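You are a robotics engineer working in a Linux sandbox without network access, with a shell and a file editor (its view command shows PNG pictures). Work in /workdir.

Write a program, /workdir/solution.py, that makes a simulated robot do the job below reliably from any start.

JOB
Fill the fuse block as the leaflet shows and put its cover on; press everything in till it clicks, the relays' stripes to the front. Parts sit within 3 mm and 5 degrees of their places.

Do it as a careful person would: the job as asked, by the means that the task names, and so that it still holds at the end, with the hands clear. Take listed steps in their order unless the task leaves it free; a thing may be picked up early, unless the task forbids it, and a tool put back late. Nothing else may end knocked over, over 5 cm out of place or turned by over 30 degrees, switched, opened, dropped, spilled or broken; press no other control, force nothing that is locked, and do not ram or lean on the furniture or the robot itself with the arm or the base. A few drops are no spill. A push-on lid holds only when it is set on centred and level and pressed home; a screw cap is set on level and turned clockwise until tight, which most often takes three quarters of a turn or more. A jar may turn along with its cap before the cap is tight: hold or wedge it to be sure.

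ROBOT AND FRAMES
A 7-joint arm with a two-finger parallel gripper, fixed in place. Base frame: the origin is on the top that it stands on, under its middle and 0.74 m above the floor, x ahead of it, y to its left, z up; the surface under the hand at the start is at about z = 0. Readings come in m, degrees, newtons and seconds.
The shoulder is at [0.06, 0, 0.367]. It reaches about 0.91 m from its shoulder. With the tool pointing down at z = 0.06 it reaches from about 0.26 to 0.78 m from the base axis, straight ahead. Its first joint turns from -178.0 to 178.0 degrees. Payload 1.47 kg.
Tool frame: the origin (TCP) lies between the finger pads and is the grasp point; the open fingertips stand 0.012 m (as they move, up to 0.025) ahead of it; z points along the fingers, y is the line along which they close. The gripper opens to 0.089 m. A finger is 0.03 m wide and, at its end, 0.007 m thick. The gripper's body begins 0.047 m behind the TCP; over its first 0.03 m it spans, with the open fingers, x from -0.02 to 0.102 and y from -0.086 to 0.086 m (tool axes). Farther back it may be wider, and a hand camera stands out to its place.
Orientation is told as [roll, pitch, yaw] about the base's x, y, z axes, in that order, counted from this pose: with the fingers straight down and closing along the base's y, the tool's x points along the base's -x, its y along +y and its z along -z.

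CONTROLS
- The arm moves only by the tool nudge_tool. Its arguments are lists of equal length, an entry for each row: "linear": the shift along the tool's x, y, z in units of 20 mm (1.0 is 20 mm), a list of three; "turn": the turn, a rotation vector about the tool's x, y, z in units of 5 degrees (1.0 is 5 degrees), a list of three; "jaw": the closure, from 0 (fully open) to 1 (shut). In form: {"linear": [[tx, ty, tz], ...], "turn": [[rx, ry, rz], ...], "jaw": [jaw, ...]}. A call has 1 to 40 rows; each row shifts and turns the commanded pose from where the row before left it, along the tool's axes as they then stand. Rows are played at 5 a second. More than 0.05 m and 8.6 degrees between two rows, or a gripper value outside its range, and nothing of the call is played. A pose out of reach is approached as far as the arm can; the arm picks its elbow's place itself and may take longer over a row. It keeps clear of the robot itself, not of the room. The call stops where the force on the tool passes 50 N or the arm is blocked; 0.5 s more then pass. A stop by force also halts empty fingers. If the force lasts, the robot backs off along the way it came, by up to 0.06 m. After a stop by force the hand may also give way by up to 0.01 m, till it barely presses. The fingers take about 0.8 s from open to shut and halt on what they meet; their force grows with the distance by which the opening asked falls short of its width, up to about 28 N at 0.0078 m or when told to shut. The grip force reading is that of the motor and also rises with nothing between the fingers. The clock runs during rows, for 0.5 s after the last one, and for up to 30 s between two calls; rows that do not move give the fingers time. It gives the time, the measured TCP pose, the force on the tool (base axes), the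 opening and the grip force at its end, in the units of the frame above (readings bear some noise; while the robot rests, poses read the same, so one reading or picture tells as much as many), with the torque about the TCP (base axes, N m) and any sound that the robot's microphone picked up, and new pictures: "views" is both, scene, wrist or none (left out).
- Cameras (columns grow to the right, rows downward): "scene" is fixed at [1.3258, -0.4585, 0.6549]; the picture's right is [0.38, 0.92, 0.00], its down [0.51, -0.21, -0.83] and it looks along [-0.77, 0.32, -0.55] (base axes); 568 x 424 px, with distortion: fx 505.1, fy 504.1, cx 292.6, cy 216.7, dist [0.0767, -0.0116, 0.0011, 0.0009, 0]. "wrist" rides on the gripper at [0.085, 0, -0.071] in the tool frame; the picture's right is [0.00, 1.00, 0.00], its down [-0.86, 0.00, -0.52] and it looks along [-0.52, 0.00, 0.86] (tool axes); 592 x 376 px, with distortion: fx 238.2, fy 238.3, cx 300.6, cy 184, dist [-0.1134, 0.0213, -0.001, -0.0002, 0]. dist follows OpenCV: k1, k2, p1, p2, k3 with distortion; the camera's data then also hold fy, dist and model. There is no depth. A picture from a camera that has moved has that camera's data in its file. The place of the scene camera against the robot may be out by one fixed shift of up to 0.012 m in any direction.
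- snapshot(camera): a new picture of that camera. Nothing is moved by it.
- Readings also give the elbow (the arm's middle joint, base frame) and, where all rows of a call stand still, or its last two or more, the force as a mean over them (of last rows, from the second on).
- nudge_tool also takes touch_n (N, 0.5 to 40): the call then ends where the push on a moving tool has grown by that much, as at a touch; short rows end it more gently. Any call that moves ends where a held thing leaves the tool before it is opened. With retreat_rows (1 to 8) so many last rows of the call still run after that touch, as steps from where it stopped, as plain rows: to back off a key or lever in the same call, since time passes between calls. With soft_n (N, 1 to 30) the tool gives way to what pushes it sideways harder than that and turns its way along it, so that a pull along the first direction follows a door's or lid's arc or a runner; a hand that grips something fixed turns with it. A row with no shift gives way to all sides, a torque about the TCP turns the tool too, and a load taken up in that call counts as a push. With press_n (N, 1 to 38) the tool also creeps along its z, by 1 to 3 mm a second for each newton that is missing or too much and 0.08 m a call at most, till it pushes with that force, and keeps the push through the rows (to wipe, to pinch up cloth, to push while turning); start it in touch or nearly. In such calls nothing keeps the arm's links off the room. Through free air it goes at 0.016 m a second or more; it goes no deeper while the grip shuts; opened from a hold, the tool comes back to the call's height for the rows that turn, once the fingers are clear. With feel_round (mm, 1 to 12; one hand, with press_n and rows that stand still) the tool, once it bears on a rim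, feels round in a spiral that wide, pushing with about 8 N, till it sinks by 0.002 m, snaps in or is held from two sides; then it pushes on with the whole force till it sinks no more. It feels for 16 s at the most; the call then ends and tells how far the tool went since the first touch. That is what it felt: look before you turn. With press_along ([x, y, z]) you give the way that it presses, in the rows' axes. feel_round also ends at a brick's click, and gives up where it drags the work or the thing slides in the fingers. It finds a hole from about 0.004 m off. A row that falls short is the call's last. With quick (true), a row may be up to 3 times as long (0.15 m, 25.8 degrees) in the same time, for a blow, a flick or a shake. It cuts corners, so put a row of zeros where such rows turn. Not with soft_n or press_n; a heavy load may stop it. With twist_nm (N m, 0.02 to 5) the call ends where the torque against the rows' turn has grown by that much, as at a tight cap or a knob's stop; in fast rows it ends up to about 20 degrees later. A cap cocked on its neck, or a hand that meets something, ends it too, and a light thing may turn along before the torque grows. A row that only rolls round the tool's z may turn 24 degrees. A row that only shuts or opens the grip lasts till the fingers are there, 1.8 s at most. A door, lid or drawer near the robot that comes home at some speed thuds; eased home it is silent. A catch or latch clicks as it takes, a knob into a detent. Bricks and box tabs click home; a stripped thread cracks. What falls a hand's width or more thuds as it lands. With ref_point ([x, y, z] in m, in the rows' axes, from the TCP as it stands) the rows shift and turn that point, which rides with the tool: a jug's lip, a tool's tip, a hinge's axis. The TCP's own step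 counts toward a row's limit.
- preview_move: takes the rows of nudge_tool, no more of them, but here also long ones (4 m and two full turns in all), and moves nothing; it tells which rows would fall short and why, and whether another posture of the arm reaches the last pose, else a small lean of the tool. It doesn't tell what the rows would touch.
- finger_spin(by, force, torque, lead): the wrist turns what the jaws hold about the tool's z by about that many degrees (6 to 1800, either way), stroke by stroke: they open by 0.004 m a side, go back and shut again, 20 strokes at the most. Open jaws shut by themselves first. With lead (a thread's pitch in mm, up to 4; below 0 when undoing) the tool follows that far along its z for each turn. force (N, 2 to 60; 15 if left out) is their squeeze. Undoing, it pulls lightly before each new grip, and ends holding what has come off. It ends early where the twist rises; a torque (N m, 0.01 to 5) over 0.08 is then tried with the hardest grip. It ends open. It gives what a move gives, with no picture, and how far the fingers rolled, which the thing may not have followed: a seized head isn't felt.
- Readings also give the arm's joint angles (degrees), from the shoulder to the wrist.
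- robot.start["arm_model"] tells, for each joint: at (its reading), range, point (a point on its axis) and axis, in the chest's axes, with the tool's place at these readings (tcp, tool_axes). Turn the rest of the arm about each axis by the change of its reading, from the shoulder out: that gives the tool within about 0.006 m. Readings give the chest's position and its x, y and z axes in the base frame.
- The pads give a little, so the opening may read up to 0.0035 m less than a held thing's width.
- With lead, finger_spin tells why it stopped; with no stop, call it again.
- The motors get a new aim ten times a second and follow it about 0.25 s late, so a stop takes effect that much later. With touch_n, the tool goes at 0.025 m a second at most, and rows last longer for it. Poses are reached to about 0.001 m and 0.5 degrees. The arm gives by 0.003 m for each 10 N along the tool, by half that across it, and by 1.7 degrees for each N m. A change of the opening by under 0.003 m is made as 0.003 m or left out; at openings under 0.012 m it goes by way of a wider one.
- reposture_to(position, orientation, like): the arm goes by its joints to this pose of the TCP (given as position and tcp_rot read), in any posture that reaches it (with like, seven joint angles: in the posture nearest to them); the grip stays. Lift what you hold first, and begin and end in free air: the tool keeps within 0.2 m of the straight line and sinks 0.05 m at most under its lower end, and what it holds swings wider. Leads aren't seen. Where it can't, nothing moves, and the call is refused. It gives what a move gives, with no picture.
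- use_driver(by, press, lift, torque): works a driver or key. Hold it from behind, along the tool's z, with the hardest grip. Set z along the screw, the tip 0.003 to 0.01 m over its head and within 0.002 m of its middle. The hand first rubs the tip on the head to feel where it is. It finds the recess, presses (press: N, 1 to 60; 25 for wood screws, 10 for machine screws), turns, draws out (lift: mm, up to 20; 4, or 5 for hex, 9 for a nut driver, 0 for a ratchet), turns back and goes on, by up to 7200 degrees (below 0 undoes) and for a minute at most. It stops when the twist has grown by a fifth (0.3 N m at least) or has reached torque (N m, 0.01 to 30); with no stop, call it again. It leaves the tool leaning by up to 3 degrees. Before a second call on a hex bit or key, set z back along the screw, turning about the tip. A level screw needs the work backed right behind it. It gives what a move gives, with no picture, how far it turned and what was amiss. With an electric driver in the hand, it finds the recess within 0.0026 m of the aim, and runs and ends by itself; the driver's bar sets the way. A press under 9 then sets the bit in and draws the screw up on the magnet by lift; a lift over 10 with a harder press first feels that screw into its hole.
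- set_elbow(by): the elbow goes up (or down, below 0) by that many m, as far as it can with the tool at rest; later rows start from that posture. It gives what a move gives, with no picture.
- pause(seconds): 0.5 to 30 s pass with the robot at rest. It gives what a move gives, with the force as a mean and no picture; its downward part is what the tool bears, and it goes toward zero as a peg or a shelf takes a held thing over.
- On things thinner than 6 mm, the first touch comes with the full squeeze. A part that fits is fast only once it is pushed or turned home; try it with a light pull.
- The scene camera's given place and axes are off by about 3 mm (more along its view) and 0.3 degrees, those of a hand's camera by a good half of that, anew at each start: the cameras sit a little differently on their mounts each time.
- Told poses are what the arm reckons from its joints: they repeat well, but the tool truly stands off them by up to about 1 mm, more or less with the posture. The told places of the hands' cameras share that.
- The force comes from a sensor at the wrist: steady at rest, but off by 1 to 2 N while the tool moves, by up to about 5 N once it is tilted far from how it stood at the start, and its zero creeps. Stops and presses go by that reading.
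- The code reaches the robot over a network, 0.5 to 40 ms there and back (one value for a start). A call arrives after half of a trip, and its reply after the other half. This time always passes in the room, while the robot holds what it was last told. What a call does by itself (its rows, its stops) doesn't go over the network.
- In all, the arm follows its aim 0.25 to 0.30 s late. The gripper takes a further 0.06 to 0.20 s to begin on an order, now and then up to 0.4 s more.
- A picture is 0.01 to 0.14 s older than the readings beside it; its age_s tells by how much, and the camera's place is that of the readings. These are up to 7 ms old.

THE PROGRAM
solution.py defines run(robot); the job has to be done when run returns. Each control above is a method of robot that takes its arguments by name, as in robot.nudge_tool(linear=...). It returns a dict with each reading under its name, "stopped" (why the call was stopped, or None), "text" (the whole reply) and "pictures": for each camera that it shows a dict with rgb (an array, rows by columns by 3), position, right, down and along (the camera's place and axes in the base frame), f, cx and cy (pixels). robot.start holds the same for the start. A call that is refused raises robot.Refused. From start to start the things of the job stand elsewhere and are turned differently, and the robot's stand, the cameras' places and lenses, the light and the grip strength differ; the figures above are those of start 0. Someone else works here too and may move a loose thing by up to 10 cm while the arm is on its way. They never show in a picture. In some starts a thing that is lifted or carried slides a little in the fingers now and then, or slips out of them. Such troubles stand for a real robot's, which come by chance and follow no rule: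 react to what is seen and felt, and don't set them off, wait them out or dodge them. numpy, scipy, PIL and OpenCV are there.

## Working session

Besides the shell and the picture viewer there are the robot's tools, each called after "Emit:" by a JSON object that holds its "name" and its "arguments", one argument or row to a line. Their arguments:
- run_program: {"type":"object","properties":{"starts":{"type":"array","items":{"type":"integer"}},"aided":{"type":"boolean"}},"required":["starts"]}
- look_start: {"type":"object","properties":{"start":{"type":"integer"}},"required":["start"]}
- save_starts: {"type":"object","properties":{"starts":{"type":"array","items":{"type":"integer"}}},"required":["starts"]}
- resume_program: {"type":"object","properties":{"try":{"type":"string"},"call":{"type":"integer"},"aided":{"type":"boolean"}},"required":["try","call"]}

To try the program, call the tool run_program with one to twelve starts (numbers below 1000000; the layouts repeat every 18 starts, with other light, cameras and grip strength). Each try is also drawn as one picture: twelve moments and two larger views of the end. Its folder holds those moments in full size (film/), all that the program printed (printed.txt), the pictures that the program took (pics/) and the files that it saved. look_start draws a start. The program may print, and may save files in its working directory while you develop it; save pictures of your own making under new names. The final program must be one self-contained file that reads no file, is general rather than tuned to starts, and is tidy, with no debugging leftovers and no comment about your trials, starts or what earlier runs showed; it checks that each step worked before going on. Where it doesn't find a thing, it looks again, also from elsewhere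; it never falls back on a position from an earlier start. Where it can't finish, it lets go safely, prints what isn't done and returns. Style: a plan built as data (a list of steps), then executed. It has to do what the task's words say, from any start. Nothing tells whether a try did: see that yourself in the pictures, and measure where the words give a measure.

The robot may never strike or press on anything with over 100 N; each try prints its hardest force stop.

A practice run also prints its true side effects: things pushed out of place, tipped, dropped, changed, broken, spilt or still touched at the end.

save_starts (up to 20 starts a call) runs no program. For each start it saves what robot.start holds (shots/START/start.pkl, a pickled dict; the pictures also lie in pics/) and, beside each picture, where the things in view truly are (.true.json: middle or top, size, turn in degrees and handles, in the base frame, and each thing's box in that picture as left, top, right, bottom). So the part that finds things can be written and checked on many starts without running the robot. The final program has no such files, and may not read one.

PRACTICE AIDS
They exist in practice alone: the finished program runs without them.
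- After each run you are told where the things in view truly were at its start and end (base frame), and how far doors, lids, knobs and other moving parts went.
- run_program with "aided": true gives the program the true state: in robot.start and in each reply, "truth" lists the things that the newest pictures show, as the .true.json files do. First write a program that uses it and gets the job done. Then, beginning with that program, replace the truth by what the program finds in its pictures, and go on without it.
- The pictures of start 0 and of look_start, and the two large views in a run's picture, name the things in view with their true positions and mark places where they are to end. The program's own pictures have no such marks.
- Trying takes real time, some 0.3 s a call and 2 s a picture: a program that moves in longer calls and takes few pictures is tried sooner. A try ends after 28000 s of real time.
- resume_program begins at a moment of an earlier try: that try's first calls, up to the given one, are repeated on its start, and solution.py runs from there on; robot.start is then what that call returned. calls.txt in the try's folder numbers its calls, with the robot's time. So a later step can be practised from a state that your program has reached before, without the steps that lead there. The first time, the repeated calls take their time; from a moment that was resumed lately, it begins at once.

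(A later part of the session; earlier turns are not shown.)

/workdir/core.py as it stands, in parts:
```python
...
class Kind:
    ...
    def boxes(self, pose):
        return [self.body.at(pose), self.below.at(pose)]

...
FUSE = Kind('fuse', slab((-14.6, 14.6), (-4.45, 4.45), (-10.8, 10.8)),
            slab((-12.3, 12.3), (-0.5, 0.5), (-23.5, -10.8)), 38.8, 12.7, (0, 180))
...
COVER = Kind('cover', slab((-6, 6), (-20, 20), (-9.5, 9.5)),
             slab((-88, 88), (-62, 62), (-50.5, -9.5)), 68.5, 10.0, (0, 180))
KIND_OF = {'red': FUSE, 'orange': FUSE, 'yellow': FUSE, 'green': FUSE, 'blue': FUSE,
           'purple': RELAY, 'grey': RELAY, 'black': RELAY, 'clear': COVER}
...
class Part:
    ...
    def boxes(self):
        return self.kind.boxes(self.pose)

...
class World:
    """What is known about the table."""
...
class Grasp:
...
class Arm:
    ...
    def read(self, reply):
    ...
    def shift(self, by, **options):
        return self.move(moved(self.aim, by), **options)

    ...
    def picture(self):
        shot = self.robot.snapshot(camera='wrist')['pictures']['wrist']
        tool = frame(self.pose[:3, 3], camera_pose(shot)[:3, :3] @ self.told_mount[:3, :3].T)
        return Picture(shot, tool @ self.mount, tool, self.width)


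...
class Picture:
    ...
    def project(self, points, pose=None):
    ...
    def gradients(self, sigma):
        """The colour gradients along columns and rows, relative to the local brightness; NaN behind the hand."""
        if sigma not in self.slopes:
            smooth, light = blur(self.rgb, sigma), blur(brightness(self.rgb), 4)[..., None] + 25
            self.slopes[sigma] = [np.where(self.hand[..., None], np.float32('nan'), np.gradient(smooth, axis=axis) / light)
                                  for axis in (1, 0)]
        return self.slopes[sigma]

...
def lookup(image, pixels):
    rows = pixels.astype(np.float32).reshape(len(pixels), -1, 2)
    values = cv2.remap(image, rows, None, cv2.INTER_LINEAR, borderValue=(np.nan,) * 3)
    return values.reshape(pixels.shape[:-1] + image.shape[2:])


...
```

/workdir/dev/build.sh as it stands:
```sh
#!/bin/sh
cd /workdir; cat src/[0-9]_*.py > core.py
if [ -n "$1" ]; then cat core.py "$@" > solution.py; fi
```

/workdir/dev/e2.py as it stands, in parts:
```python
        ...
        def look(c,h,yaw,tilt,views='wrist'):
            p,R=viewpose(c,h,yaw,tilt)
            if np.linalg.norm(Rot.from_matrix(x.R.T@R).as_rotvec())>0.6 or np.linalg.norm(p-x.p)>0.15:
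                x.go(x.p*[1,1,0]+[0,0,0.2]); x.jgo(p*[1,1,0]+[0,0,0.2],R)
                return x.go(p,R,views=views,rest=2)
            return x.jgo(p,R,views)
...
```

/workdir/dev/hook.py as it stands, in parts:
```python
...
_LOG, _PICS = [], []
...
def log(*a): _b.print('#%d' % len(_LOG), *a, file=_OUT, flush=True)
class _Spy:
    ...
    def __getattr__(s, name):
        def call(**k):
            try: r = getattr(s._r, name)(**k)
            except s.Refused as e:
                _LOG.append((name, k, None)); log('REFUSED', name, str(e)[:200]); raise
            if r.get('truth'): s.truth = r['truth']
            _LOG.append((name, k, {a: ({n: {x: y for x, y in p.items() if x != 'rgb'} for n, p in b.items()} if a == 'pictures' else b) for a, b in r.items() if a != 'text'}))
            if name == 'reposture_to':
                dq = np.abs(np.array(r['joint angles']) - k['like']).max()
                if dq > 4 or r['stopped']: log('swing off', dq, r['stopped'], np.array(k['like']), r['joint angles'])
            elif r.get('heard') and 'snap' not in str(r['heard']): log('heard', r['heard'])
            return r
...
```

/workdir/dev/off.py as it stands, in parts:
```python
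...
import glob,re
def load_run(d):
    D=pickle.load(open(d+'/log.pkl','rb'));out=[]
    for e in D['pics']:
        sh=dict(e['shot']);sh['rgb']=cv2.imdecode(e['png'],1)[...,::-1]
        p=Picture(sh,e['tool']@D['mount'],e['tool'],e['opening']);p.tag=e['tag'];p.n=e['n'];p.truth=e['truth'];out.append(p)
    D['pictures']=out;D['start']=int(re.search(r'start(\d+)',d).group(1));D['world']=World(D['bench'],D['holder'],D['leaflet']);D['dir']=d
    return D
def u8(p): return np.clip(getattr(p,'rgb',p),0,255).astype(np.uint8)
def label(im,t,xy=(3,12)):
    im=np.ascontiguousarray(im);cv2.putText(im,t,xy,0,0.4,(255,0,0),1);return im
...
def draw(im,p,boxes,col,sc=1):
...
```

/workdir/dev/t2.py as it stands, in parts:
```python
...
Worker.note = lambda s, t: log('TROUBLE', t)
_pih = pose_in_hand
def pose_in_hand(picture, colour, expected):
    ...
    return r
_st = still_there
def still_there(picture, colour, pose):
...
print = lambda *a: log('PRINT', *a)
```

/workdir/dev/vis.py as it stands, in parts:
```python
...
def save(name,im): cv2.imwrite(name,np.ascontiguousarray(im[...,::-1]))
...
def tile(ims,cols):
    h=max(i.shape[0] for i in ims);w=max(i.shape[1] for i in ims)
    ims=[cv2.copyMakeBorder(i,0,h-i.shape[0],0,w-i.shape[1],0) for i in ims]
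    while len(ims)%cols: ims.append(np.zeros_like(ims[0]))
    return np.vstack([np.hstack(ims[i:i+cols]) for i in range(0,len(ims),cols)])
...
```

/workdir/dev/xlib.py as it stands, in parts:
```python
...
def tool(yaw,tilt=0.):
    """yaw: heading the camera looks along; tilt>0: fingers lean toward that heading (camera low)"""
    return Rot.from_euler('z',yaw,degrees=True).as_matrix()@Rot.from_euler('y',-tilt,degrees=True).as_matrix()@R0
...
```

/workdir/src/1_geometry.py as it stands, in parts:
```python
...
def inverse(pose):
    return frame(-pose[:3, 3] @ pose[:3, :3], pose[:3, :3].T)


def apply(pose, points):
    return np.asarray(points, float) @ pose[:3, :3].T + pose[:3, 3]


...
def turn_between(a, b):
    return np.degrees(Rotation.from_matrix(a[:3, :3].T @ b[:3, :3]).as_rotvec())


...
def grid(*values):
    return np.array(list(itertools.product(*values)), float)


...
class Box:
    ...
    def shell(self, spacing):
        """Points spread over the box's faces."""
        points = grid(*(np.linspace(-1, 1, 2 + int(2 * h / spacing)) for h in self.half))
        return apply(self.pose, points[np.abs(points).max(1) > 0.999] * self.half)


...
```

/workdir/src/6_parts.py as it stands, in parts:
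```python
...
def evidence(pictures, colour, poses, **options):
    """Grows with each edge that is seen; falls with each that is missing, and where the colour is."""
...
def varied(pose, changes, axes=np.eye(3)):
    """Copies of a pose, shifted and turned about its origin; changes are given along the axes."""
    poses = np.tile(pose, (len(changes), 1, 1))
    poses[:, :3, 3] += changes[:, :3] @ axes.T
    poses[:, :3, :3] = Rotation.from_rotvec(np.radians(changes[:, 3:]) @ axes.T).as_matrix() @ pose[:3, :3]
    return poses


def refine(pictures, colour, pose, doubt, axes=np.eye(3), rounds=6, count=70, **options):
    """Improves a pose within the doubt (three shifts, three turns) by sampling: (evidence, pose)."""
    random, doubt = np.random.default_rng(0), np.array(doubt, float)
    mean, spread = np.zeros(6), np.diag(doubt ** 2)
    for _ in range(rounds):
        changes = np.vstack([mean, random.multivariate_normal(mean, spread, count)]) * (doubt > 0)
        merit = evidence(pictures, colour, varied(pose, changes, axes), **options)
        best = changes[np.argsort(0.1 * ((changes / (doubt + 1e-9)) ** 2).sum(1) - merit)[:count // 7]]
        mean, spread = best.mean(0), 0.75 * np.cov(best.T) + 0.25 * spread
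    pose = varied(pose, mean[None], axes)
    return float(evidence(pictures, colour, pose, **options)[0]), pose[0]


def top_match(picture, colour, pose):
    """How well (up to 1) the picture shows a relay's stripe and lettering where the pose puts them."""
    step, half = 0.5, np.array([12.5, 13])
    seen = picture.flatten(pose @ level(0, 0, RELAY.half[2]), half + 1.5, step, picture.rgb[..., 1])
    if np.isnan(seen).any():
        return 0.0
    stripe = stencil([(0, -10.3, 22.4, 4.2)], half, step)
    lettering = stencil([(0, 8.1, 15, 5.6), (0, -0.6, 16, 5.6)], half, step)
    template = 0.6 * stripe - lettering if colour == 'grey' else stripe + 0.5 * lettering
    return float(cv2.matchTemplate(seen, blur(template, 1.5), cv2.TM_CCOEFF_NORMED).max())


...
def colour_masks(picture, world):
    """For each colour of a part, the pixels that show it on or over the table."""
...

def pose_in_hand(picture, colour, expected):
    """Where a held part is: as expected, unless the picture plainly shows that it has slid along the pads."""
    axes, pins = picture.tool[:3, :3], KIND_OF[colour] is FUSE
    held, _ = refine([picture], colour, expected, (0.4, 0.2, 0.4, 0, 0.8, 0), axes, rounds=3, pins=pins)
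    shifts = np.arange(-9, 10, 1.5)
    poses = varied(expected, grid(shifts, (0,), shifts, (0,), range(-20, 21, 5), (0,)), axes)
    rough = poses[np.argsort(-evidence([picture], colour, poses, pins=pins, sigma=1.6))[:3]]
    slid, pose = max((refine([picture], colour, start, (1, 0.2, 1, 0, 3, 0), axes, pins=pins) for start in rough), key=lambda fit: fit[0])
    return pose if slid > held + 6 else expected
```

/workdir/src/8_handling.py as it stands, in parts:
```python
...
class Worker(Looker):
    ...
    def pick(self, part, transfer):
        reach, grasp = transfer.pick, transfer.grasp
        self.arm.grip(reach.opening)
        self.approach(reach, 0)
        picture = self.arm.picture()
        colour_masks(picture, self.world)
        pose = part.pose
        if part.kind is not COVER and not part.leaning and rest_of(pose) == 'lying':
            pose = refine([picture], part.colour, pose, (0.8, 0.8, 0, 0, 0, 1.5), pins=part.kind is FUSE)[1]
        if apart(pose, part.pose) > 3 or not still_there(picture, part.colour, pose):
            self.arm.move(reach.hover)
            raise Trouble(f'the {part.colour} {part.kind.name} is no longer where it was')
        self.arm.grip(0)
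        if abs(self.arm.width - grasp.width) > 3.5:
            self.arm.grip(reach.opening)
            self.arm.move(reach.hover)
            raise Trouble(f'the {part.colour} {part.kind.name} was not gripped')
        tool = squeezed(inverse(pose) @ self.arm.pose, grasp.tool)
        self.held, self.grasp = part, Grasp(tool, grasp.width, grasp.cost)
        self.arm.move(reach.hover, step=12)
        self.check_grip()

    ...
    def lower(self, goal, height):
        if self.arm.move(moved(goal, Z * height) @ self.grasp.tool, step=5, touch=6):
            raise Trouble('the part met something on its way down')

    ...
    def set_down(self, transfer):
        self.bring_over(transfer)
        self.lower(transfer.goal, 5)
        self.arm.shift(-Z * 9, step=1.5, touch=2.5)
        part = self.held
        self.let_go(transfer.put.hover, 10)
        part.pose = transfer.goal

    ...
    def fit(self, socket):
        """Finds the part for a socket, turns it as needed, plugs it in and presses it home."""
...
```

```bash
cd /workdir; head -c 5500 runs/013_start7/out.txt; echo; tail -n 3 runs/013_start7/out.txt; echo; head -c 3000 runs/013_start12/out.txt
```

```text
#9 calib 4 bench [450.5, -100.48, 0.51] -0.04 holder [-209.9   30. ] mount [0.7 0.1 1.5] [-0.06, -0.01, 0.14] agree 99
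#13 read_leaflet (array([-33.6, 186.6,   0. ]), 'grpublgrblyeorreyeorgr', 18.8)
#21 survey green7 blue7 purple5 orange4 orange6 yellow5 yellow6 black4 grey3 clear2 green2 red2
#23 inspect True grey standing [175.  -32.   30.5] err [ 0.5 -0.6  0.5]
#27   there True clar 0.66 share 0.48
#30   inhand [ 0.1 -1.2 -1.4] [-1.2 -0.  -0. ] clar 0.68
#30 pick w28/27.9 lean -0 final True goal standing d [-0.   0.3  0. ]
#32   inhand [ 0.2 -0.  -0.3] [ 0.4 -0.   0. ] clar 0.60
#36   peck True z 6.3 F [ 0.1  0.2 -1.9]
#39 stands_in True
#52   press 59.3/1 59.2/5 59.0/9 58.4/13 58.1/16 57.6/19 57.3/22 53.0/18* 53.2/0
#53 fit R1 DONE t=75
#56 inspect True purple standing [175.   92.   30.5] err [ 0.6 -0.6  0.5]
#60   there True clar 0.62 share 0.76
#63   inhand [ 0.1 -1.3 -1. ] [-2.6  0.  -0. ] clar 0.70 SLID [ 0.1 -7.6 -9.5] [ 9.8 -0.  -0. ]
#63 pick w28/27.9 lean -0 final True goal standing d [-0.1 12.5  7.8]
#66   inhand [ 0.2 -0.1 -0.4] [ 0.  0. -0.] clar 0.72
#66 TROUBLE the part has slid too far in the fingers
#69   inhand [ 0.   0.1 -0.4] [ 1.3 -0.  -0. ] clar 0.78
#72   down False z 19.2 F [ 0.1 -0.2  0. ]
#74 recover None
#75 swing off 4.382661288073265 None [-58.7  22.6  -1.4 125.6 -26.8  46.9 141. ] [-54.3, 22.6, -5.8, 125.9, -24.9, 46.2, 139.7]
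#77 inspect True purple standing [-279.7 -304.4   23. ] err [-0.4 -0.6  0. ]
#81   there True clar 0.74 share 0.88
#84   inhand [ 0.1 -1.3 -1.6] [ 2.4 -0.   0. ] clar 0.83
#84 pick w28/27.9 lean -0 final True goal standing d [-0.  -0.   0.7]
#85 swing off 4.584250050942728 None [-82.8  -1.8   8.  135.7   0.1  46.4  15. ] [-78.2, -1.7, 3.6, 135.7, -0.2, 46.2, 15.4]
#87   inhand [ 0.  -1.6 -1.7] [ 1. -0.  0.] clar 0.69 SLID [  0.   -7.7 -10.2] [ 5. -0.  0.]
#87 TROUBLE the part has slid too far in the fingers
#90   inhand [-0.2 -0.3 -0.5] [ 1. -0. -0.] clar 0.79
#93   down False z 20.3 F [0.  0.1 0. ]
#95 recover None
#98 inspect True purple standing [-277.1 -305.    23. ] err [ 0.2 -0.2  0. ]
#102   there True clar 0.70 share 0.88
#105   inhand [ 0.1 -0.9 -0.9] [ 1.3 -0.  -0. ] clar 0.82
#105 pick w28/27.9 lean -0 final True goal standing d [0.  0.1 0.2]
#106 swing off 8.293014533677825 None [-63.2  -1.8 -11.2 135.8  -0.6  45.7 -15. ] [-71.3, -1.7, -2.9, 135.9, -0.4, 45.5, -15.2]
#108   inhand [ 0.2 -1.  -1. ] [ 0.6 -0.  -0. ] clar 0.69 SLID [  0.1  -7.7 -10.4] [ 5.4 -0.  -0. ]
#108 TROUBLE the part has slid too far in the fingers
#111   inhand [-0.2 -0.4 -0.7] [ 1. -0. -0.] clar 0.77
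#114   down False z 20.6 F [0.  0.3 0. ]
#116 recover None
#119 inspect True purple standing [-276.6 -305.5   23. ] err [-0.3 -0.8  0. ]
#123   there True clar 0.73 share 0.88
#126   inhand [ 0.1 -1.3 -1. ] [ 1.7 -0.   0. ] clar 0.83 SLID [ -0.2  -8.1 -10.6] [ 5.9 -0.   0. ]
#126 pick w28/27.9 lean -0 final True goal standing d [ 0.2 11.  10.4]
#127 swing off 7.660763993264988 None [-90.6  -1.7  16.3 135.6   0.7  45.9 -15. ] [-83.0, -1.6, 8.6, 135.6, 0.6, 45.8, -15.0]
#129   inhand [-0.1 -0.6 -0.5] [-1.3  0.  -0. ] clar 0.68
#129 TROUBLE the part has slid too far in the fingers
#132   inhand [0.  0.2 0.2] [0.2 0.  0. ] clar 0.80
#135   down False z 20.2 F [ 0.3  0.1 -0.1]
#137 recover None
#140 inspect True purple standing [-276.7 -306.2   23. ] err [-0.4 -0.5  0. ]
#144   there True clar 0.72 share 0.88
#147   inhand [ 0.2 -1.1 -0.8] [ 1.3  0.  -0. ] clar 0.82
#147 pick w28/27.9 lean -0 final True goal standing d [ 0.  -0.1  0.7]
#150   inhand [-0.  -1.6 -1.2] [-0.3 -0.   0. ] clar 0.70 SLID [  0.1  -7.8 -10.1] [ 4.2  0.  -0. ]
#150 TROUBLE the part has slid too far in the fingers
#153   inhand [-0.3 -0.7 -0.8] [ 2.3  0.  -0. ] clar 0.75
#156   down False z 18.4 F [0.1 0.1 0.1]
#158 recover None
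#161 inspect True purple standing [-280.2 -308.1   23. ] err [ 0.1 -0.4  0. ]
#165   there True clar 0.70 share 0.88
#168   inhand [ 0.1 -1.3 -1. ] [ 1.6 -0.   0. ] clar 0.81 SLID [ -0.2  -8.2 -10.6] [ 6.1 -0.   0. ]
#168 pick w28/27.9 lean -0 final True goal standing d [ 0.2 11.7 10.2]
#169 swing off 8.327880539200166 None [-78.9  -1.3   4.  135.2   0.1  46.   17. ] [-70.6, -1.3, -4.3, 135.2, -0.2, 46.0, 17.2]
#171   inhand [ 0.  -0.9 -0.5] [-2.  0. -0.] clar 0.69
#171 TROUBLE the part has slid too far in the fingers
#174   inhand [0.1 0.1 0.1] [ 0. -0.  0.] clar 0.78
#177   down False z 20.1 F [ 0.3 -0.2  0.2]
#179 recover None
#182 inspect True purple standing [-276.6 -305.7   23. ] err [-0.4 -0.   0. ]
#186   there True clar 0.72 share 0.88
#189   inhand [ 0.2 -1.1 -1.3] [ 1.3 -0.   0. ] clar 0.82
#189 pick w28/27.9 lean -0 final True goal standing d [-0.  -0.  -0.1]
#190 swing off 5.137129331886769 None [-41.7  -1.8 -32.6 135.4  -1.5  46.  -13. ] [-46.8, -1.6, -27.5, 135.2, -1.1, 46.1, -13.3]
#192   inhand [ 0.2 -1.1 -1.2] [0.3 0.  0. ] clar 0.68 SLID [  0.   -7.4 -10.1] [2.6 0.  0. ]
#192 TROUBLE the part has slid too far in the fingers
#195   inhand [-0.2 -0.6 -1. ] [ 3.7  0.  -0. ] clar 0.79
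#198   down False z 18.7 F [-0.1 -0.2 -0.2]
#200 recover None
#203 inspect True purple standing [-276.7 -306.2   23. ] err [-0.4 -0.5  0. ]
#207   there True clar 0.73 share 0.88
#210   inhand [ 0.2 -1.1 -1. ] [ 1.2 -0.  -0. ] clar 0.82
#210 pick w28/27.9 lean -0 final True goal standing d [-0.  -0.   0.1]
#211 swing off 13.391746395073266 None [-104.6   -1.8   30.2  135.5    1.4   45.9  -15. ] [-91.3, -1.6, 16.8, 135.6, 1.0, 45.7, -14.5]
#213   inhand [ 0.2 -1.1 -0.7] [ 4.9 -
#387   down False z 18.7 F [-0.2 -0.1  0.2]
#389 recover None
#392 END 606.2

#9 swing off 5.547165573626046 None [-37.7  22.  -14.9 148.5  38.5 -11.5  -5. ] [-37.3, 22.0, -16.3, 149.3, 33.0, -11.8, 0.0]
#13 calib 4 bench [249.74, -450.74, 0.07] -90.12 holder [-210.   30.] mount [-0.1  0.7  0.4] [-0.0, -0.04, 0.09] agree 99
#15 swing off 4.186639749654654 None [-58.7  18.2  -3.2 106.6   9.1  52.2 113. ] [-54.9, 18.4, -7.4, 106.6, 10.8, 52.2, 111.6]
#18 read_leaflet (array([ 34.9, 194.1,   0. ]), 'grpublgrblyeorreyeorgr', 29.9)
#26 survey green3 purple5 red7 orange6 orange6 yellow3 yellow8 black6 blue4 green2 clear1 grey3
#28 inspect True grey lying [ 119.3 -159.    13.9] err [-0.6 -0.4  0. ]
#33   there True clar 0.72 share 0.72
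#36   inhand [ 0.1 -0.2 -1. ] [4.3 0.  0. ] clar 0.75
#36 pick w28/28.0 lean -50 final False goal standing d [0.  0.7 0.2]
#38 REFUSED reposture_to it found no way there; nothing moved
#43   inhand [0.1 1.4 0.4] [-3.5 -0.   0. ] clar 0.75
#46   down True z 23.4 F [ 0.  -0.2  1.1]
#51 inspect True grey standing [  20.2 -239.8   23.4] err [-0.1 -0.4  0. ]
#55   there True clar 0.68 share 0.47
#58   inhand [ 0.1 -0.6 -0.6] [ 0.7 -0.   0. ] clar 0.74
#58 pick w28/28.0 lean -0 final True goal standing d [0.  0.2 0.1]
#61   inhand [ 0.1 -0.6 -0.6] [ 1.  0. -0.] clar 0.71
#65   peck True z 5.7 F [ 0.3 -0.2 -1.5]
#68 stands_in True
#82   press 58.9/1 58.9/4 58.8/8 58.6/11 58.4/12 57.9/16 57.5/20 57.2/22 53.0/17* 53.2/1
#83 fit R1 DONE t=124
#86 inspect True purple standing [175.   92.   30.5] err [-0.6 -0.9  0.1]
#90   there True clar 0.66 share 0.82
#93   inhand [ 0.2 -1.1 -1.5] [ 0.9 -0.   0. ] clar 0.72 SLID [  0.   -7.1 -10.4] [ 4.8 -0.  -0. ]
#93 pick w28/28.0 lean -0 final True goal standing d [-0.   9.9 10.3]
#96   inhand [-0.1 -0.9 -0.8] [ 0.8  0.  -0. ] clar 0.69
#96 TROUBLE the part has slid too far in the fingers
#99   inhand [ 0.2 -0.3 -0.3] [-1.8 -0.   0. ] clar 0.73
#102   down False z 20.2 F [-0.1  0.1  0.2]
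#104 recover None
#107 inspect True purple standing [  26.9 -239.9   23.4] err [-1.2 -1.1  0. ]
#111   there True clar 0.72 share 0.85
#114   inhand [ 0.1 -1.1 -0.9] [-0.9  0.   0. ] clar 0.71 SLID [ -0.1  -8.5 -10.8] [ 3.1 -0.  -0. ]
#114 pick w28/28.0 lean -0 final True goal standing d [ 0.1 10.4 10.5]
#117   inhand [-0.1 -1.1 -1. ] [ 0.9  0.  -0. ] clar 0.71
#117 TROUBLE the part has slid too far in the fingers
#120   inhand [0.  0.  0.1] [ 0.2  0.  -0. ] clar 0.75
#123   down False z 18.8 F [-0.3  0.   0.3]
#125 recover None
#126 swing off 4.585465632781194 None [-107.5   14.6    4.6  155.5  -17.9  -13.1    5. ] [-105.2, 14.7, 1.3, 155.3, -22.5, -13.5, 9.1]
#128 inspect True purple standing [  27.6 -241.6   23.4] err [-0.9 -0.9  0. ]
#132   there True clar 0.73 share 0.85
#135   inhand [ 0.2 -1.  -0.9] [-0.7  0.   0. ] clar 0.73 SLID [ -0.1  -8.3 -10.8] [ 6.1 -0.   0. ]
#135 pick w28/28.0 lean -0 final True goal standing d [ 0.1 11.4  9.7]
#138   inhand [ 0.  -0.6 -0.6] [-0.9 -0.   0. ] clar 0.71
#138 TROUBLE the part has slid too far in the fingers
#141   inhand [ 0.1 -0.2 -0.4] [-0
```

```bash
cd /workdir && python3 - <<'E'
s=open('dev/off.py').read()
s=s.replace("p.truth=e['truth'];out.append(p)","p.truth=e['truth'];p.expected=e.get('expected');p.colour=e.get('colour');out.append(p)").replace("D['world']=World(D['bench'],D['holder'],D['leaflet'])","D['world']=World(D['bench'],D['holder'],D['leaflet'],D.get('white'))")
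s=s.replace("def load_run(d):","def load_run(d,only=None):").replace("    for e in D['pics']:\n","    for e in D['pics']:\n        if only and not only(e): continue\n")
open('dev/off.py','w').write(s)
E
cat > dev/h1.py <<'E'
# usage: h1.py run:n,n,n run:n ...  crops of pictures with the expected pose
from off import *
ims=[]
for a in sys.argv[1:]:
    r,ns=a.split(':');ns=list(map(int,ns.split(',')));D=load_run('runs/'+r,lambda e:e['n'] in ns)
    for p in D['pictures']:
        im=cv2.resize(u8(255*(p.rgb/255)**0.75),None,fx=2,fy=2,interpolation=cv2.INTER_CUBIC)
        if p.expected is not None:
            kind=KIND_OF[p.colour];c=p.project(p.expected[:3,3]);h=110 if kind is not COVER else 230
            b=draw(im.copy(),p,kind.boxes(p.expected),(255,0,255),2)
            cs,_=cv2.findContours(cv2.resize(np.uint8(p.hand),None,fx=2,fy=2),cv2.RETR_LIST,cv2.CHAIN_APPROX_SIMPLE);cv2.drawContours(b,cs,-1,(0,255,255),1)
            cut=lambda b:cv2.resize(cv2.getRectSubPix(b,(2*h,2*h),tuple(c*2)),(200,200),interpolation=cv2.INTER_AREA)
            ims.append(label(np.hstack([cut(im),cut(b)]),'%s #%d %s'%(r,p.n,p.tag)))
        else: ims.append(label(cv2.resize(u8(p),(400,254),interpolation=cv2.INTER_AREA),'%s #%d %s'%(r,p.n,p.tag)))
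vis.save('v/a.png',vis.tile(ims,3))
E
python3 dev/h1.py 013_start7:27,30,32,60,63,66,87 013_start12:33,36,43,58,93
```

```text
(no output)
```

View /workdir/v/a.png

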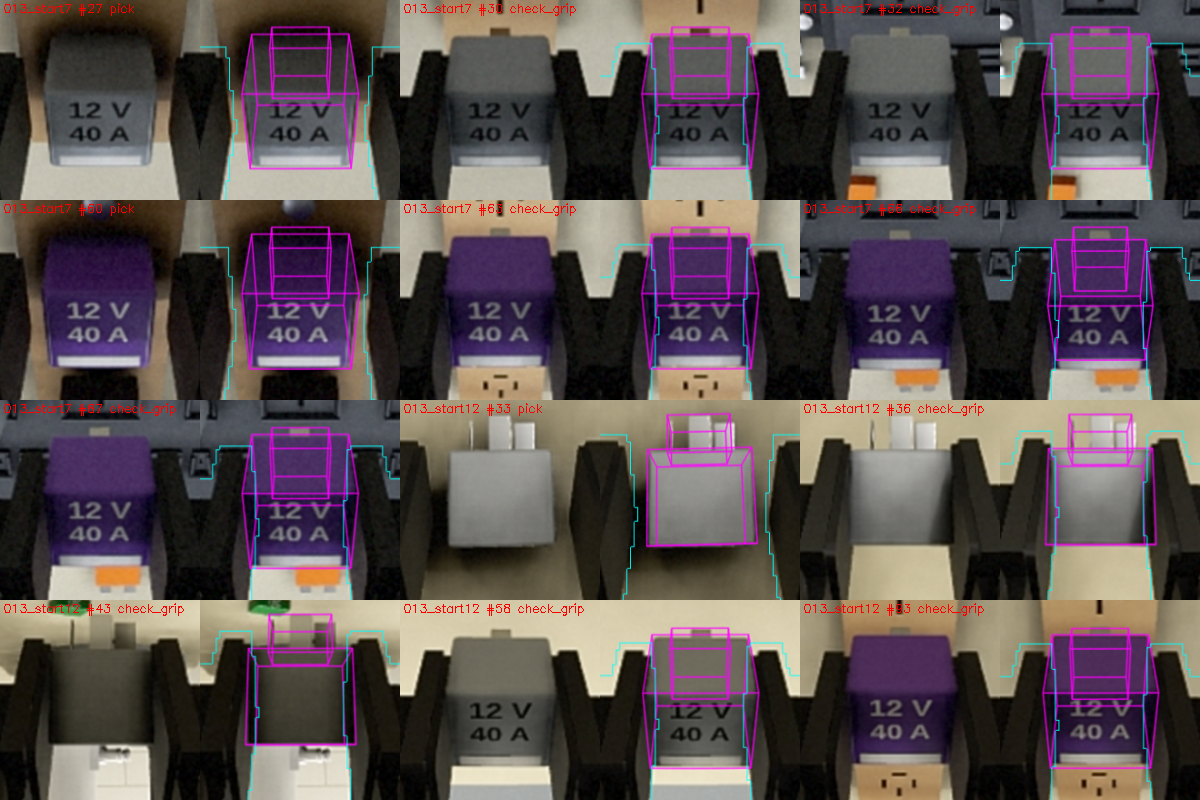

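```bash
cd /workdir && python3 - <<'E'
s=open('src/6_parts.py').read()
old=s[s.index("def refine("):s.index("def top_match")]
new='''def climb(merit, pose, doubt, axes=np.eye(3), rounds=6, count=70):
    """Improves a pose within the doubt (three shifts, three turns) by sampling: (merit, pose)."""
    random, doubt = np.random.default_rng(0), np.array(doubt, float)
    mean, spread = np.zeros(6), np.diag(doubt ** 2)
    for _ in range(rounds):
        changes = np.vstack([mean, random.multivariate_normal(mean, spread, count)]) * (doubt > 0)
        costs = 0.1 * ((changes / (doubt + 1e-9)) ** 2).sum(1) - merit(varied(pose, changes, axes))
        best = changes[np.argsort(costs)[:count // 7]]
        mean, spread = best.mean(0), 0.75 * np.cov(best.T) + 0.25 * spread
    pose = varied(pose, mean[None], axes)
    return float(merit(pose)[0]), pose[0]


def refine(pictures, colour, pose, doubt, pins=True, **options):
    return climb(lambda poses: evidence(pictures, colour, poses, pins=pins), pose, doubt, **options)


'''
s=s.replace(old,new)
old=s[s.index("def pose_in_hand("):]
new='''def edge_field(picture, sigma):
    """For each pixel a vector at twice the angle of the edge there, of length 1 where that is sharp."""
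    u, v = picture.gradients(sigma)
    return np.dstack([(u * u - v * v).sum(2), 2 * (u * v).sum(2)]) / ((u * u + v * v).sum(2, keepdims=True) + 0.004 / sigma)


class Likeness:
    """How a part looked just before it was gripped. It tells whether the part has slid since."""

    def __init__(self, picture, kind, pose):
        eye, points = apply(inverse(pose), picture.eye), []
        for box in (kind.body, kind.below) if kind is FUSE else (kind.body,):
            half = np.array(box.half) + 0.6
            local = Box(np.eye(4), half).shell(0.7)
            facing = (np.abs(local) > 0.999 * half) & (np.sign(local) * (eye - box.pose[:3, 3] - local) > 25)
            points.append(local[facing.any(1)] + box.pose[:3, 3])
        self.points = np.random.default_rng(0).permutation(np.vstack(points))
        self.fields = {sigma: lookup(edge_field(picture, sigma), picture.project(apply(pose, self.points))) for sigma in (0.8, 2)}

    def match(self, picture, sigma, count):
        """A function that gives, for poses, the agreement (up to 100) of the picture with this look."""
        points, then, field = self.points[:count], self.fields[sigma][:count], edge_field(picture, sigma)

        def merit(poses):
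            now = lookup(field, picture.project(points @ poses[:, :3, :3].transpose(0, 2, 1) + poses[:, None, :3, 3]))
            sums = [np.nansum(product + 0 * now * then, axis=(1, 2)) for product in (now * then, now ** 2, then ** 2)]
            return 100 * sums[0] / (np.sqrt(sums[1] * sums[2]) + 0.005 * count)
        return merit

    def locate(self, picture, expected):
        """Where the held part is: as expected, unless it has plainly slid along the pads."""
        axes, shifts = picture.tool[:3, :3], np.arange(-9, 10, 1.5)
        poses = varied(expected, grid(shifts, (0,), shifts, (0,), range(-21, 22, 7), (0,)), axes)
        starts = [expected, *poses[np.argsort(-self.match(picture, 2, 600)(poses))[:2]]]
        fine = self.match(picture, 0.8, 2500)
        held, _ = climb(fine, expected, (0.15, 0.3, 0.15, 0, 0.3, 0), axes, rounds=2)
        slid, pose = max((climb(fine, start, (1, 0.3, 1, 0, 3, 0), axes) for start in starts), key=lambda fit: fit[0])
        self.last = held, slid, pose
        return pose if slid > max(held + 15, 45) else expected


'''
s=s.replace(old,new)
open('src/6_parts.py','w').write(s)
s=open('src/8_handling.py').read()
s=s.replace("        self.held, self.grasp = part, Grasp(tool, grasp.width, grasp.cost)\n","        self.held, self.grasp = part, Grasp(tool, grasp.width, grasp.cost)\n        self.likeness = Likeness(picture, part.kind, pose)\n")
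s=s.replace('''        colour_masks(picture, self.world)
        pose = pose_in_hand(picture, part.colour, picture.tool @ inverse(self.grasp.tool))
''','''        pose = self.likeness.locate(picture, picture.tool @ inverse(self.grasp.tool))
''')
open('src/8_handling.py','w').write(s)
s=open('dev/t2.py').read()
old=s[s.index("_pih = pose"):s.index("_st = still")]
new='''_loc = Likeness.locate
def _l(s, picture, expected):
    r = _loc(s, picture, expected); _PICS[-1].update(expected=expected, colour=_W[0].held.colour); a, b, p = s.last
    log('  inhand %.0f %.0f' % (a, b), (inverse(expected) @ p)[:3, 3], turn_between(expected, p), 'SLID' * (r is not expected))
    return r
Likeness.locate = _l
'''
s=s.replace(old,new)
open('dev/t2.py','w').write(s)
E
dev/build.sh; cat > dev/h2.py <<'E'
from off import *
for r in sys.argv[1:]:
    D=load_run('runs/'+r,lambda e:e['tag'] in('pick','check_grip') and e['n']<140);E=None
    for p in D['pictures']:
        if p.tag=='pick': L=Likeness(p,KIND_OF[p.colour],p.expected);E=None;continue
        if E is None: E=inverse(p.tool)@p.expected
        t0=time.time();ex=p.tool@E;L.locate(p,ex);a,b,q=L.last
        print(r,p.n,p.colour,'%.0f %.0f'%(a,b),(inverse(ex)@q)[:3,3],turn_between(ex,q),len(L.points),'%.1fs'%(time.time()-t0))
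E
python3 dev/h2.py 013_start7 013_start12
```

```text
013_start7 30 grey 69 70 [0.  0.9 0.7] [ 0.9 -0.   0. ] 3483 0.4s
013_start7 32 grey 66 66 [0.  0.8 0.5] [ 0.8 -0.   0. ] 3483 0.3s
013_start7 63 purple 68 69 [0.3 1.3 0.8] [1.4 0.  0. ] 3483 0.3s
013_start7 66 purple 67 68 [0.3 0.9 0.5] [1.2 0.  0. ] 3483 0.3s
013_start7 69 purple 64 65 [0.4 1.1 0.6] [1.5 0.  0. ] 3483 0.3s
013_start7 84 purple 86 86 [-0.1 -0.4 -0.4] [ 0.2 -0.   0. ] 3483 0.3s
013_start7 87 purple 81 81 [-0.1 -0.3 -0.2] [-0.  0.  0.] 3483 0.3s
013_start7 90 purple 85 85 [-0.1 -0.2 -0.1] [0.1 0.  0. ] 3483 0.3s
013_start7 105 purple 84 84 [-0.1 -0.4 -0.5] [ 0.2 -0.   0. ] 3483 0.3s
013_start7 108 purple 79 79 [-0.1 -0.6 -0.6] [-0.  0.  0.] 3483 0.3s
013_start7 111 purple 83 83 [-0.1 -0.7 -0.7] [-0.  0. -0.] 3483 0.3s
013_start7 126 purple 86 87 [ 0.  -0.1 -0.2] [ 0.7  0.  -0. ] 3483 0.3s
013_start7 129 purple 80 80 [ 0.  -0.1 -0.1] [0.2 0.  0. ] 3483 0.3s
013_start7 132 purple 85 85 [ 0.   0.1 -0. ] [ 0.7 -0.   0. ] 3483 0.3s
013_start12 36 grey 53 55 [ 0.1  2.2 -2.8] [13.  0. -0.] 1677 0.2s
013_start12 43 grey 44 47 [-0.6  1.3 -1.1] [ 3.4  0.  -0. ] 1677 0.2s
013_start12 58 grey 74 74 [-0.1 -0.1 -0.3] [0.5 0.  0. ] 3483 0.3s
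013_start12 61 grey 70 70 [-0.1  0.2 -0. ] [ 0.5  0.  -0. ] 3483 0.3s
013_start12 93 purple 74 74 [0.  0.9 0.7] [0.8 0.  0. ] 3483 0.3s
013_start12 96 purple 72 72 [0.  0.3 0.2] [0.3 0.  0. ] 3483 0.3s
013_start12 99 purple 56 56 [ 0.1 -0.1 -0.3] [0.5 0.  0. ] 3483 0.3s
013_start12 114 purple 79 79 [ 0.4 -0.3  0. ] [0.6 0.  0. ] 3483 0.3s
013_start12 117 purple 75 75 [0.4 0.3 0.5] [ 1.1  0.  -0. ] 3483 0.3s
013_start12 120 purple 72 72 [ 0.3 -0.1  0.1] [ 0.9  0.  -0. ] 3483 0.3s
013_start12 135 purple 81 81 [ 0.2 -0.1 -0. ] [0.4 0.  0. ] 3483 0.3s
013_start12 138 purple 76 76 [ 0.2 -0.1 -0.1] [0.6 0.  0. ] 3483 0.3s
```

```bash
cd /workdir && python3 - <<'E'
s=open('src/8_handling.py').read()
s=s.replace('''        self.lower(transfer.goal, 5)
        self.arm.shift(-Z * 9, step=1.5, touch=2.5)''','''        self.lower(transfer.goal, 7)
        self.arm.shift(-Z * 22, step=1.5, touch=2.5)''')
open('src/8_handling.py','w').write(s)
s=open('src/6_parts.py').read()
s=s.replace("max(held + 15, 45)","max(held + 10, 40)")
open('src/6_parts.py','w').write(s)
E
sed -i 's/if dq > 4 or r/if dq > 20 or r/' dev/hook.py; dev/build.sh dev/hook.py dev/t2.py
```

```text
(no output)
```

Emit:
{"name": "run_program", "arguments": {
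  "starts": [7,12,13,0,5,17],
  "aided": true
}}

```text
start 7: the program ran to its end; ended at 682 s after 463 calls; force stops 0; side effects: none; picture: runs/014_start7/film.png
truly, at the start (base frame, m): blade fuse middle [0.499, 0.017, 0.004], turned -114.0 degrees; blade fuse middle [0.325, -0.127, 0.004], turned 89.0 degrees; blade fuse middle [0.336, -0.34, 0.004], turned 71.0 degrees; blade fuse middle [0.461, -0.221, 0.004], turned -179.0 degrees; blade fuse middle [0.239, -0.296, 0.004], turned -27.0 degrees; blade fuse middle [0.536, -0.243, 0.004], turned -77.0 degrees; blade fuse middle [0.36, -0.244, 0.004], turned 85.0 degrees; blade fuse middle [0.155, -0.141, 0.004], turned -16.0 degrees; plug-in relay middle [0.625, -0.132, 0.025], turned 0.0 degrees; plug-in relay middle [0.625, -0.008, 0.025], turned 0.0 degrees; plug-in relay middle [0.625, -0.07, 0.025], turned 0.0 degrees; fuse cover middle [0.788, -0.232, 0.03], turned 103.0 degrees
truly, at the end (base frame, m): blade fuse middle [0.39, -0.106, 0.033], turned 180.0 degrees; blade fuse middle [0.429, -0.094, 0.038], turned 0.0 degrees; blade fuse middle [0.336, -0.34, 0.004], turned 71.0 degrees; blade fuse middle [0.461, -0.221, 0.004], turned -179.0 degrees; blade fuse middle [0.239, -0.296, 0.004], turned -27.0 degrees; blade fuse middle [0.536, -0.243, 0.004], turned -77.0 degrees; blade fuse middle [0.36, -0.244, 0.004], turned 85.0 degrees; blade fuse middle [0.155, -0.141, 0.004], turned -16.0 degrees; plug-in relay middle [0.396, -0.064, 0.035], turned 0.0 degrees; plug-in relay middle [0.45, -0.064, 0.036], turned 0.0 degrees; plug-in relay middle [0.504, -0.064, 0.035], turned 0.0 degrees; fuse cover middle [0.788, -0.232, 0.03], turned 103.0 degrees; leaflet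 middle [0.412, 0.186, 0.133], turned 4.0 degrees

start 12: the program ran to its end; ended at 1207 s after 850 calls; force stops 1, the hardest at 50 N; side effects: none; picture: runs/014_start12/film.png
truly, at the start (base frame, m): blade fuse middle [0.412, -0.101, 0.004], turned -14.0 degrees; blade fuse middle [0.385, -0.479, 0.004], turned -6.0 degrees; blade fuse middle [0.107, -0.383, 0.004], turned -149.0 degrees; blade fuse middle [0.364, -0.414, 0.004], turned -138.0 degrees; blade fuse middle [0.228, -0.326, 0.007], turned -1.0 degrees; blade fuse middle [0.356, -0.541, 0.004], turned -169.0 degrees; blade fuse middle [0.405, -0.341, 0.004], turned 62.0 degrees; blade fuse middle [0.037, -0.255, 0.004], turned -27.0 degrees; plug-in relay middle [0.094, -0.574, 0.014], turned -57.0 degrees; plug-in relay middle [0.342, -0.625, 0.025], turned -90.0 degrees; plug-in relay middle [0.28, -0.625, 0.025], turned -90.0 degrees; fuse cover middle [0.149, -0.776, 0.03], turned -175.0 degrees
truly, at the end (base frame, m): blade fuse middle [0.412, -0.101, 0.004], turned -14.0 degrees; blade fuse middle [0.244, -0.43, 0.032], turned 90.0 degrees; blade fuse middle [0.107, -0.383, 0.004], turned -149.0 degrees; blade fuse middle [0.215, -0.266, 0.022], turned 90.0 degrees; blade fuse middle [0.228, -0.326, 0.007], turned -1.0 degrees; blade fuse middle [0.244, -0.47, 0.033], turned 90.0 degrees; blade fuse middle [0.405, -0.341, 0.004], turned 62.0 degrees; blade fuse middle [0.244, -0.39, 0.033], turned 90.0 degrees; plug-in relay middle [0.286, -0.396, 0.035], turned -90.0 degrees; plug-in relay middle [0.286, -0.45, 0.035], turned -90.0 degrees; plug-in relay middle [0.286, -0.504, 0.035], turned -90.0 degrees; fuse cover middle [0.149, -0.776, 0.03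], turned -175.0 degrees

start 13: the program ran to its end; ended at 851 s after 607 calls; force stops 0; side effects: none; picture: runs/014_start13/film.png
truly, at the start (base frame, m): blade fuse middle [0.499, -0.221, 0.004], turned -140.0 degrees; blade fuse middle [0.458, -0.312, 0.004], turned 102.0 degrees; blade fuse middle [0.533, 0.032, 0.004], turned 148.0 degrees; blade fuse middle [0.382, -0.293, 0.004], turned -179.0 degrees; blade fuse middle [0.222, -0.07, 0.004], turned -10.0 degrees; blade fuse middle [0.576, -0.263, 0.004], turned -141.0 degrees; blade fuse middle [0.657, 0.046, 0.004], turned -170.0 degrees; blade fuse middle [0.355, 0.138, 0.004], turned 145.0 degrees; plug-in relay middle [0.664, -0.213, 0.014], turned -31.0 degrees; plug-in relay middle [0.792, 0.037, 0.014], turned 96.0 degrees; plug-in relay middle [0.725, -0.07, 0.025], turned 0.0 degrees; fuse cover middle [0.904, -0.079, 0.03], turned -178.0 degrees; leaflet middle [0.658, 0.2, 0.133], turned -1.0 degrees
truly, at the end (base frame, m): blade fuse middle [0.49, -0.106, 0.033], turned 180.0 degrees; blade fuse middle [0.517, -0.125, 0.035], turned -15.0 degrees; blade fuse middle [0.533, 0.032, 0.004], turned 148.0 degrees; blade fuse middle [0.382, -0.293, 0.004], turned -179.0 degrees; blade fuse middle [0.222, -0.07, 0.004], turned -10.0 degrees; blade fuse middle [0.576, -0.263, 0.004], turned -141.0 degrees; blade fuse middle [0.657, 0.046, 0.004], turned -170.0 degrees; blade fuse middle [0.355, 0.138, 0.004], turned 145.0 degrees; plug-in relay middle [0.496, -0.064, 0.035], turned 0.0 degrees; plug-in relay middle [0.55, -0.064, 0.035], turned 0.0 degrees; plug-in relay middle [0.604, -0.064, 0.036], turned 0.0 degrees; fuse cover middle [0.904, -0.079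, 0.03], turned -178.0 degrees

start 0: the program ran to its end; ended at 1242 s after 836 calls; force stops 0; side effects: none; picture: runs/014_start0/film.png
truly, at the start (base frame, m): blade fuse middle [0.264, -0.256, 0.004], turned 10.0 degrees; blade fuse middle [0.383, -0.093, 0.008], turned -26.0 degrees; blade fuse middle [0.158, 0.03, 0.004], turned -9.0 degrees; blade fuse middle [0.476, -0.016, 0.004], turned -106.0 degrees; blade fuse middle [0.541, 0.043, 0.004], turned -14.0 degrees; blade fuse middle [0.436, -0.243, 0.004], turned 43.0 degrees; blade fuse middle [0.57, -0.228, 0.004], turned 41.0 degrees; blade fuse middle [0.428, 0.037, 0.004], turned -49.0 degrees; plug-in relay middle [0.753, -0.11, 0.014], turned 122.0 degrees; plug-in relay middle [0.675, -0.008, 0.025], turned 0.0 degrees; plug-in relay middle [0.675, -0.07, 0.025], turned 0.0 degrees; fuse cover middle [0.875, -0.013, 0.03], turned 83.0 degrees
truly, at the end (base frame, m): blade fuse middle [0.264, -0.256, 0.004], turned 10.0 degrees; blade fuse middle [0.48, -0.106, 0.032], turned 180.0 degrees; blade fuse middle [0.48, -0.209, 0.004], turned 4.0 degrees; blade fuse middle [0.56, -0.106, 0.033], turned 180.0 degrees; blade fuse middle [0.44, -0.142, 0.033], turned -180.0 degrees; blade fuse middle [0.52, -0.106, 0.033], turned 180.0 degrees; blade fuse middle [0.57, -0.228, 0.004], turned 41.0 degrees; blade fuse middle [0.44, -0.106, 0.033], turned 180.0 degrees; plug-in relay middle [0.446, -0.064, 0.035], turned 0.0 degrees; plug-in relay middle [0.5, -0.064, 0.035], turned 0.0 degrees; plug-in relay middle [0.554, -0.064, 0.035], turned 0.0 degrees; fuse cover middle [0.875, -0.013, 0.03], turned 83.0 degrees; leaflet middle [0.485, 0.196, 0.133], turned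 4.0 degrees

start 5: the program ran to its end; ended at 1026 s after 712 calls; force stops 3, the hardest at 60 N; side effects: none; picture: runs/014_start5/film.png
truly, at the start (base frame, m): blade fuse middle [0.231, -0.191, 0.004], turned -103.0 degrees; blade fuse middle [0.4, -0.239, 0.004], turned 16.0 degrees; blade fuse middle [0.381, -0.118, 0.008], turned -172.0 degrees; blade fuse middle [0.46, 0.014, 0.004], turned 158.0 degrees; blade fuse middle [0.189, 0.114, 0.004], turned 119.0 degrees; blade fuse middle [0.517, 0.032, 0.004], turned 76.0 degrees; blade fuse middle [0.396, 0.009, 0.004], turned 81.0 degrees; blade fuse middle [0.599, 0.013, 0.004], turned 3.0 degrees; plug-in relay middle [0.594, -0.195, 0.014], turned 37.0 degrees; plug-in relay middle [0.675, -0.008, 0.025], turned 0.0 degrees; plug-in relay middle [0.675, -0.07, 0.025], turned 0.0 degrees; fuse cover middle [0.829, -0.12, 0.03], turned 158.0 degrees; leaflet middle [0.493, 0.194, 0.133], turned -6.0 degrees
truly, at the end (base frame, m): blade fuse middle [0.456, -0.118, 0.037], turned 0.0 degrees; blade fuse middle [0.4, -0.239, 0.004], turned 16.0 degrees; blade fuse middle [0.381, -0.118, 0.008], turned -172.0 degrees; blade fuse middle [0.46, 0.014, 0.004], turned 158.0 degrees; blade fuse middle [0.189, 0.114, 0.004], turned 119.0 degrees; blade fuse middle [0.517, 0.032, 0.004], turned 76.0 degrees; blade fuse middle [0.396, 0.009, 0.004], turned 81.0 degrees; blade fuse middle [0.303, -0.315, 0.004], turned 149.0 degrees; plug-in relay middle [0.446, -0.064, 0.035], turned 0.0 degrees; plug-in relay middle [0.5, -0.064, 0.035], turned 0.0 degrees; plug-in relay middle [0.554, -0.064, 0.035], turned 0.0 degrees; fuse cover middle [0.829, -0.12, 0.03], turned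 158.0 degrees

start 17: the program ran to its end; ended at 1030 s after 717 calls; force stops 3, the hardest at 50 N; side effects: none; picture: runs/014_start17/film.png
truly, at the start (base frame, m): blade fuse middle [0.05, 0.439, 0.004], turned 109.0 degrees; blade fuse middle [0.393, 0.447, 0.004], turned -72.0 degrees; blade fuse middle [0.322, 0.382, 0.004], turned -134.0 degrees; blade fuse middle [0.245, 0.63, 0.004], turned -35.0 degrees; blade fuse middle [0.254, 0.544, 0.004], turned -104.0 degrees; blade fuse middle [0.371, 0.306, 0.004], turned -160.0 degrees; blade fuse middle [0.165, 0.589, 0.004], turned 172.0 degrees; blade fuse middle [0.42, 0.529, 0.004], turned 172.0 degrees; plug-in relay middle [0.218, 0.075, 0.025], turned -90.0 degrees; plug-in relay middle [0.342, 0.075, 0.025], turned -90.0 degrees; plug-in relay middle [0.28, 0.075, 0.025], turned -90.0 degrees; fuse cover middle [0.34, -0.136, 0.03], turned -172.0 degrees; leaflet middle [0.526, 0.269, 0.133], turned -90.0 degrees
truly, at the end (base frame, m): blade fuse middle [0.036, 0.373, 0.004], turned -65.0 degrees; blade fuse middle [-0.021, 0.472, 0.004], turned 90.0 degrees; blade fuse middle [0.322, 0.382, 0.004], turned -134.0 degrees; blade fuse middle [0.245, 0.63, 0.004], turned -35.0 degrees; blade fuse middle [0.254, 0.544, 0.004], turned -104.0 degrees; blade fuse middle [0.371, 0.306, 0.004], turned -160.0 degrees; blade fuse middle [0.165, 0.589, 0.004], turned 172.0 degrees; blade fuse middle [0.244, 0.31, 0.033], turned 90.0 degrees; plug-in relay middle [0.286, 0.304, 0.036], turned -90.0 degrees; plug-in relay middle [0.286, 0.25, 0.035], turned -91.0 degrees; plug-in relay middle [0.286, 0.196, 0.035], turned -91.0 degrees; fuse cover middle [0.34, -0.136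, 0.03], turned -172.0 degrees; leaflet middle [0.526, 0.269, 0.133], turned -90.0 degrees
```

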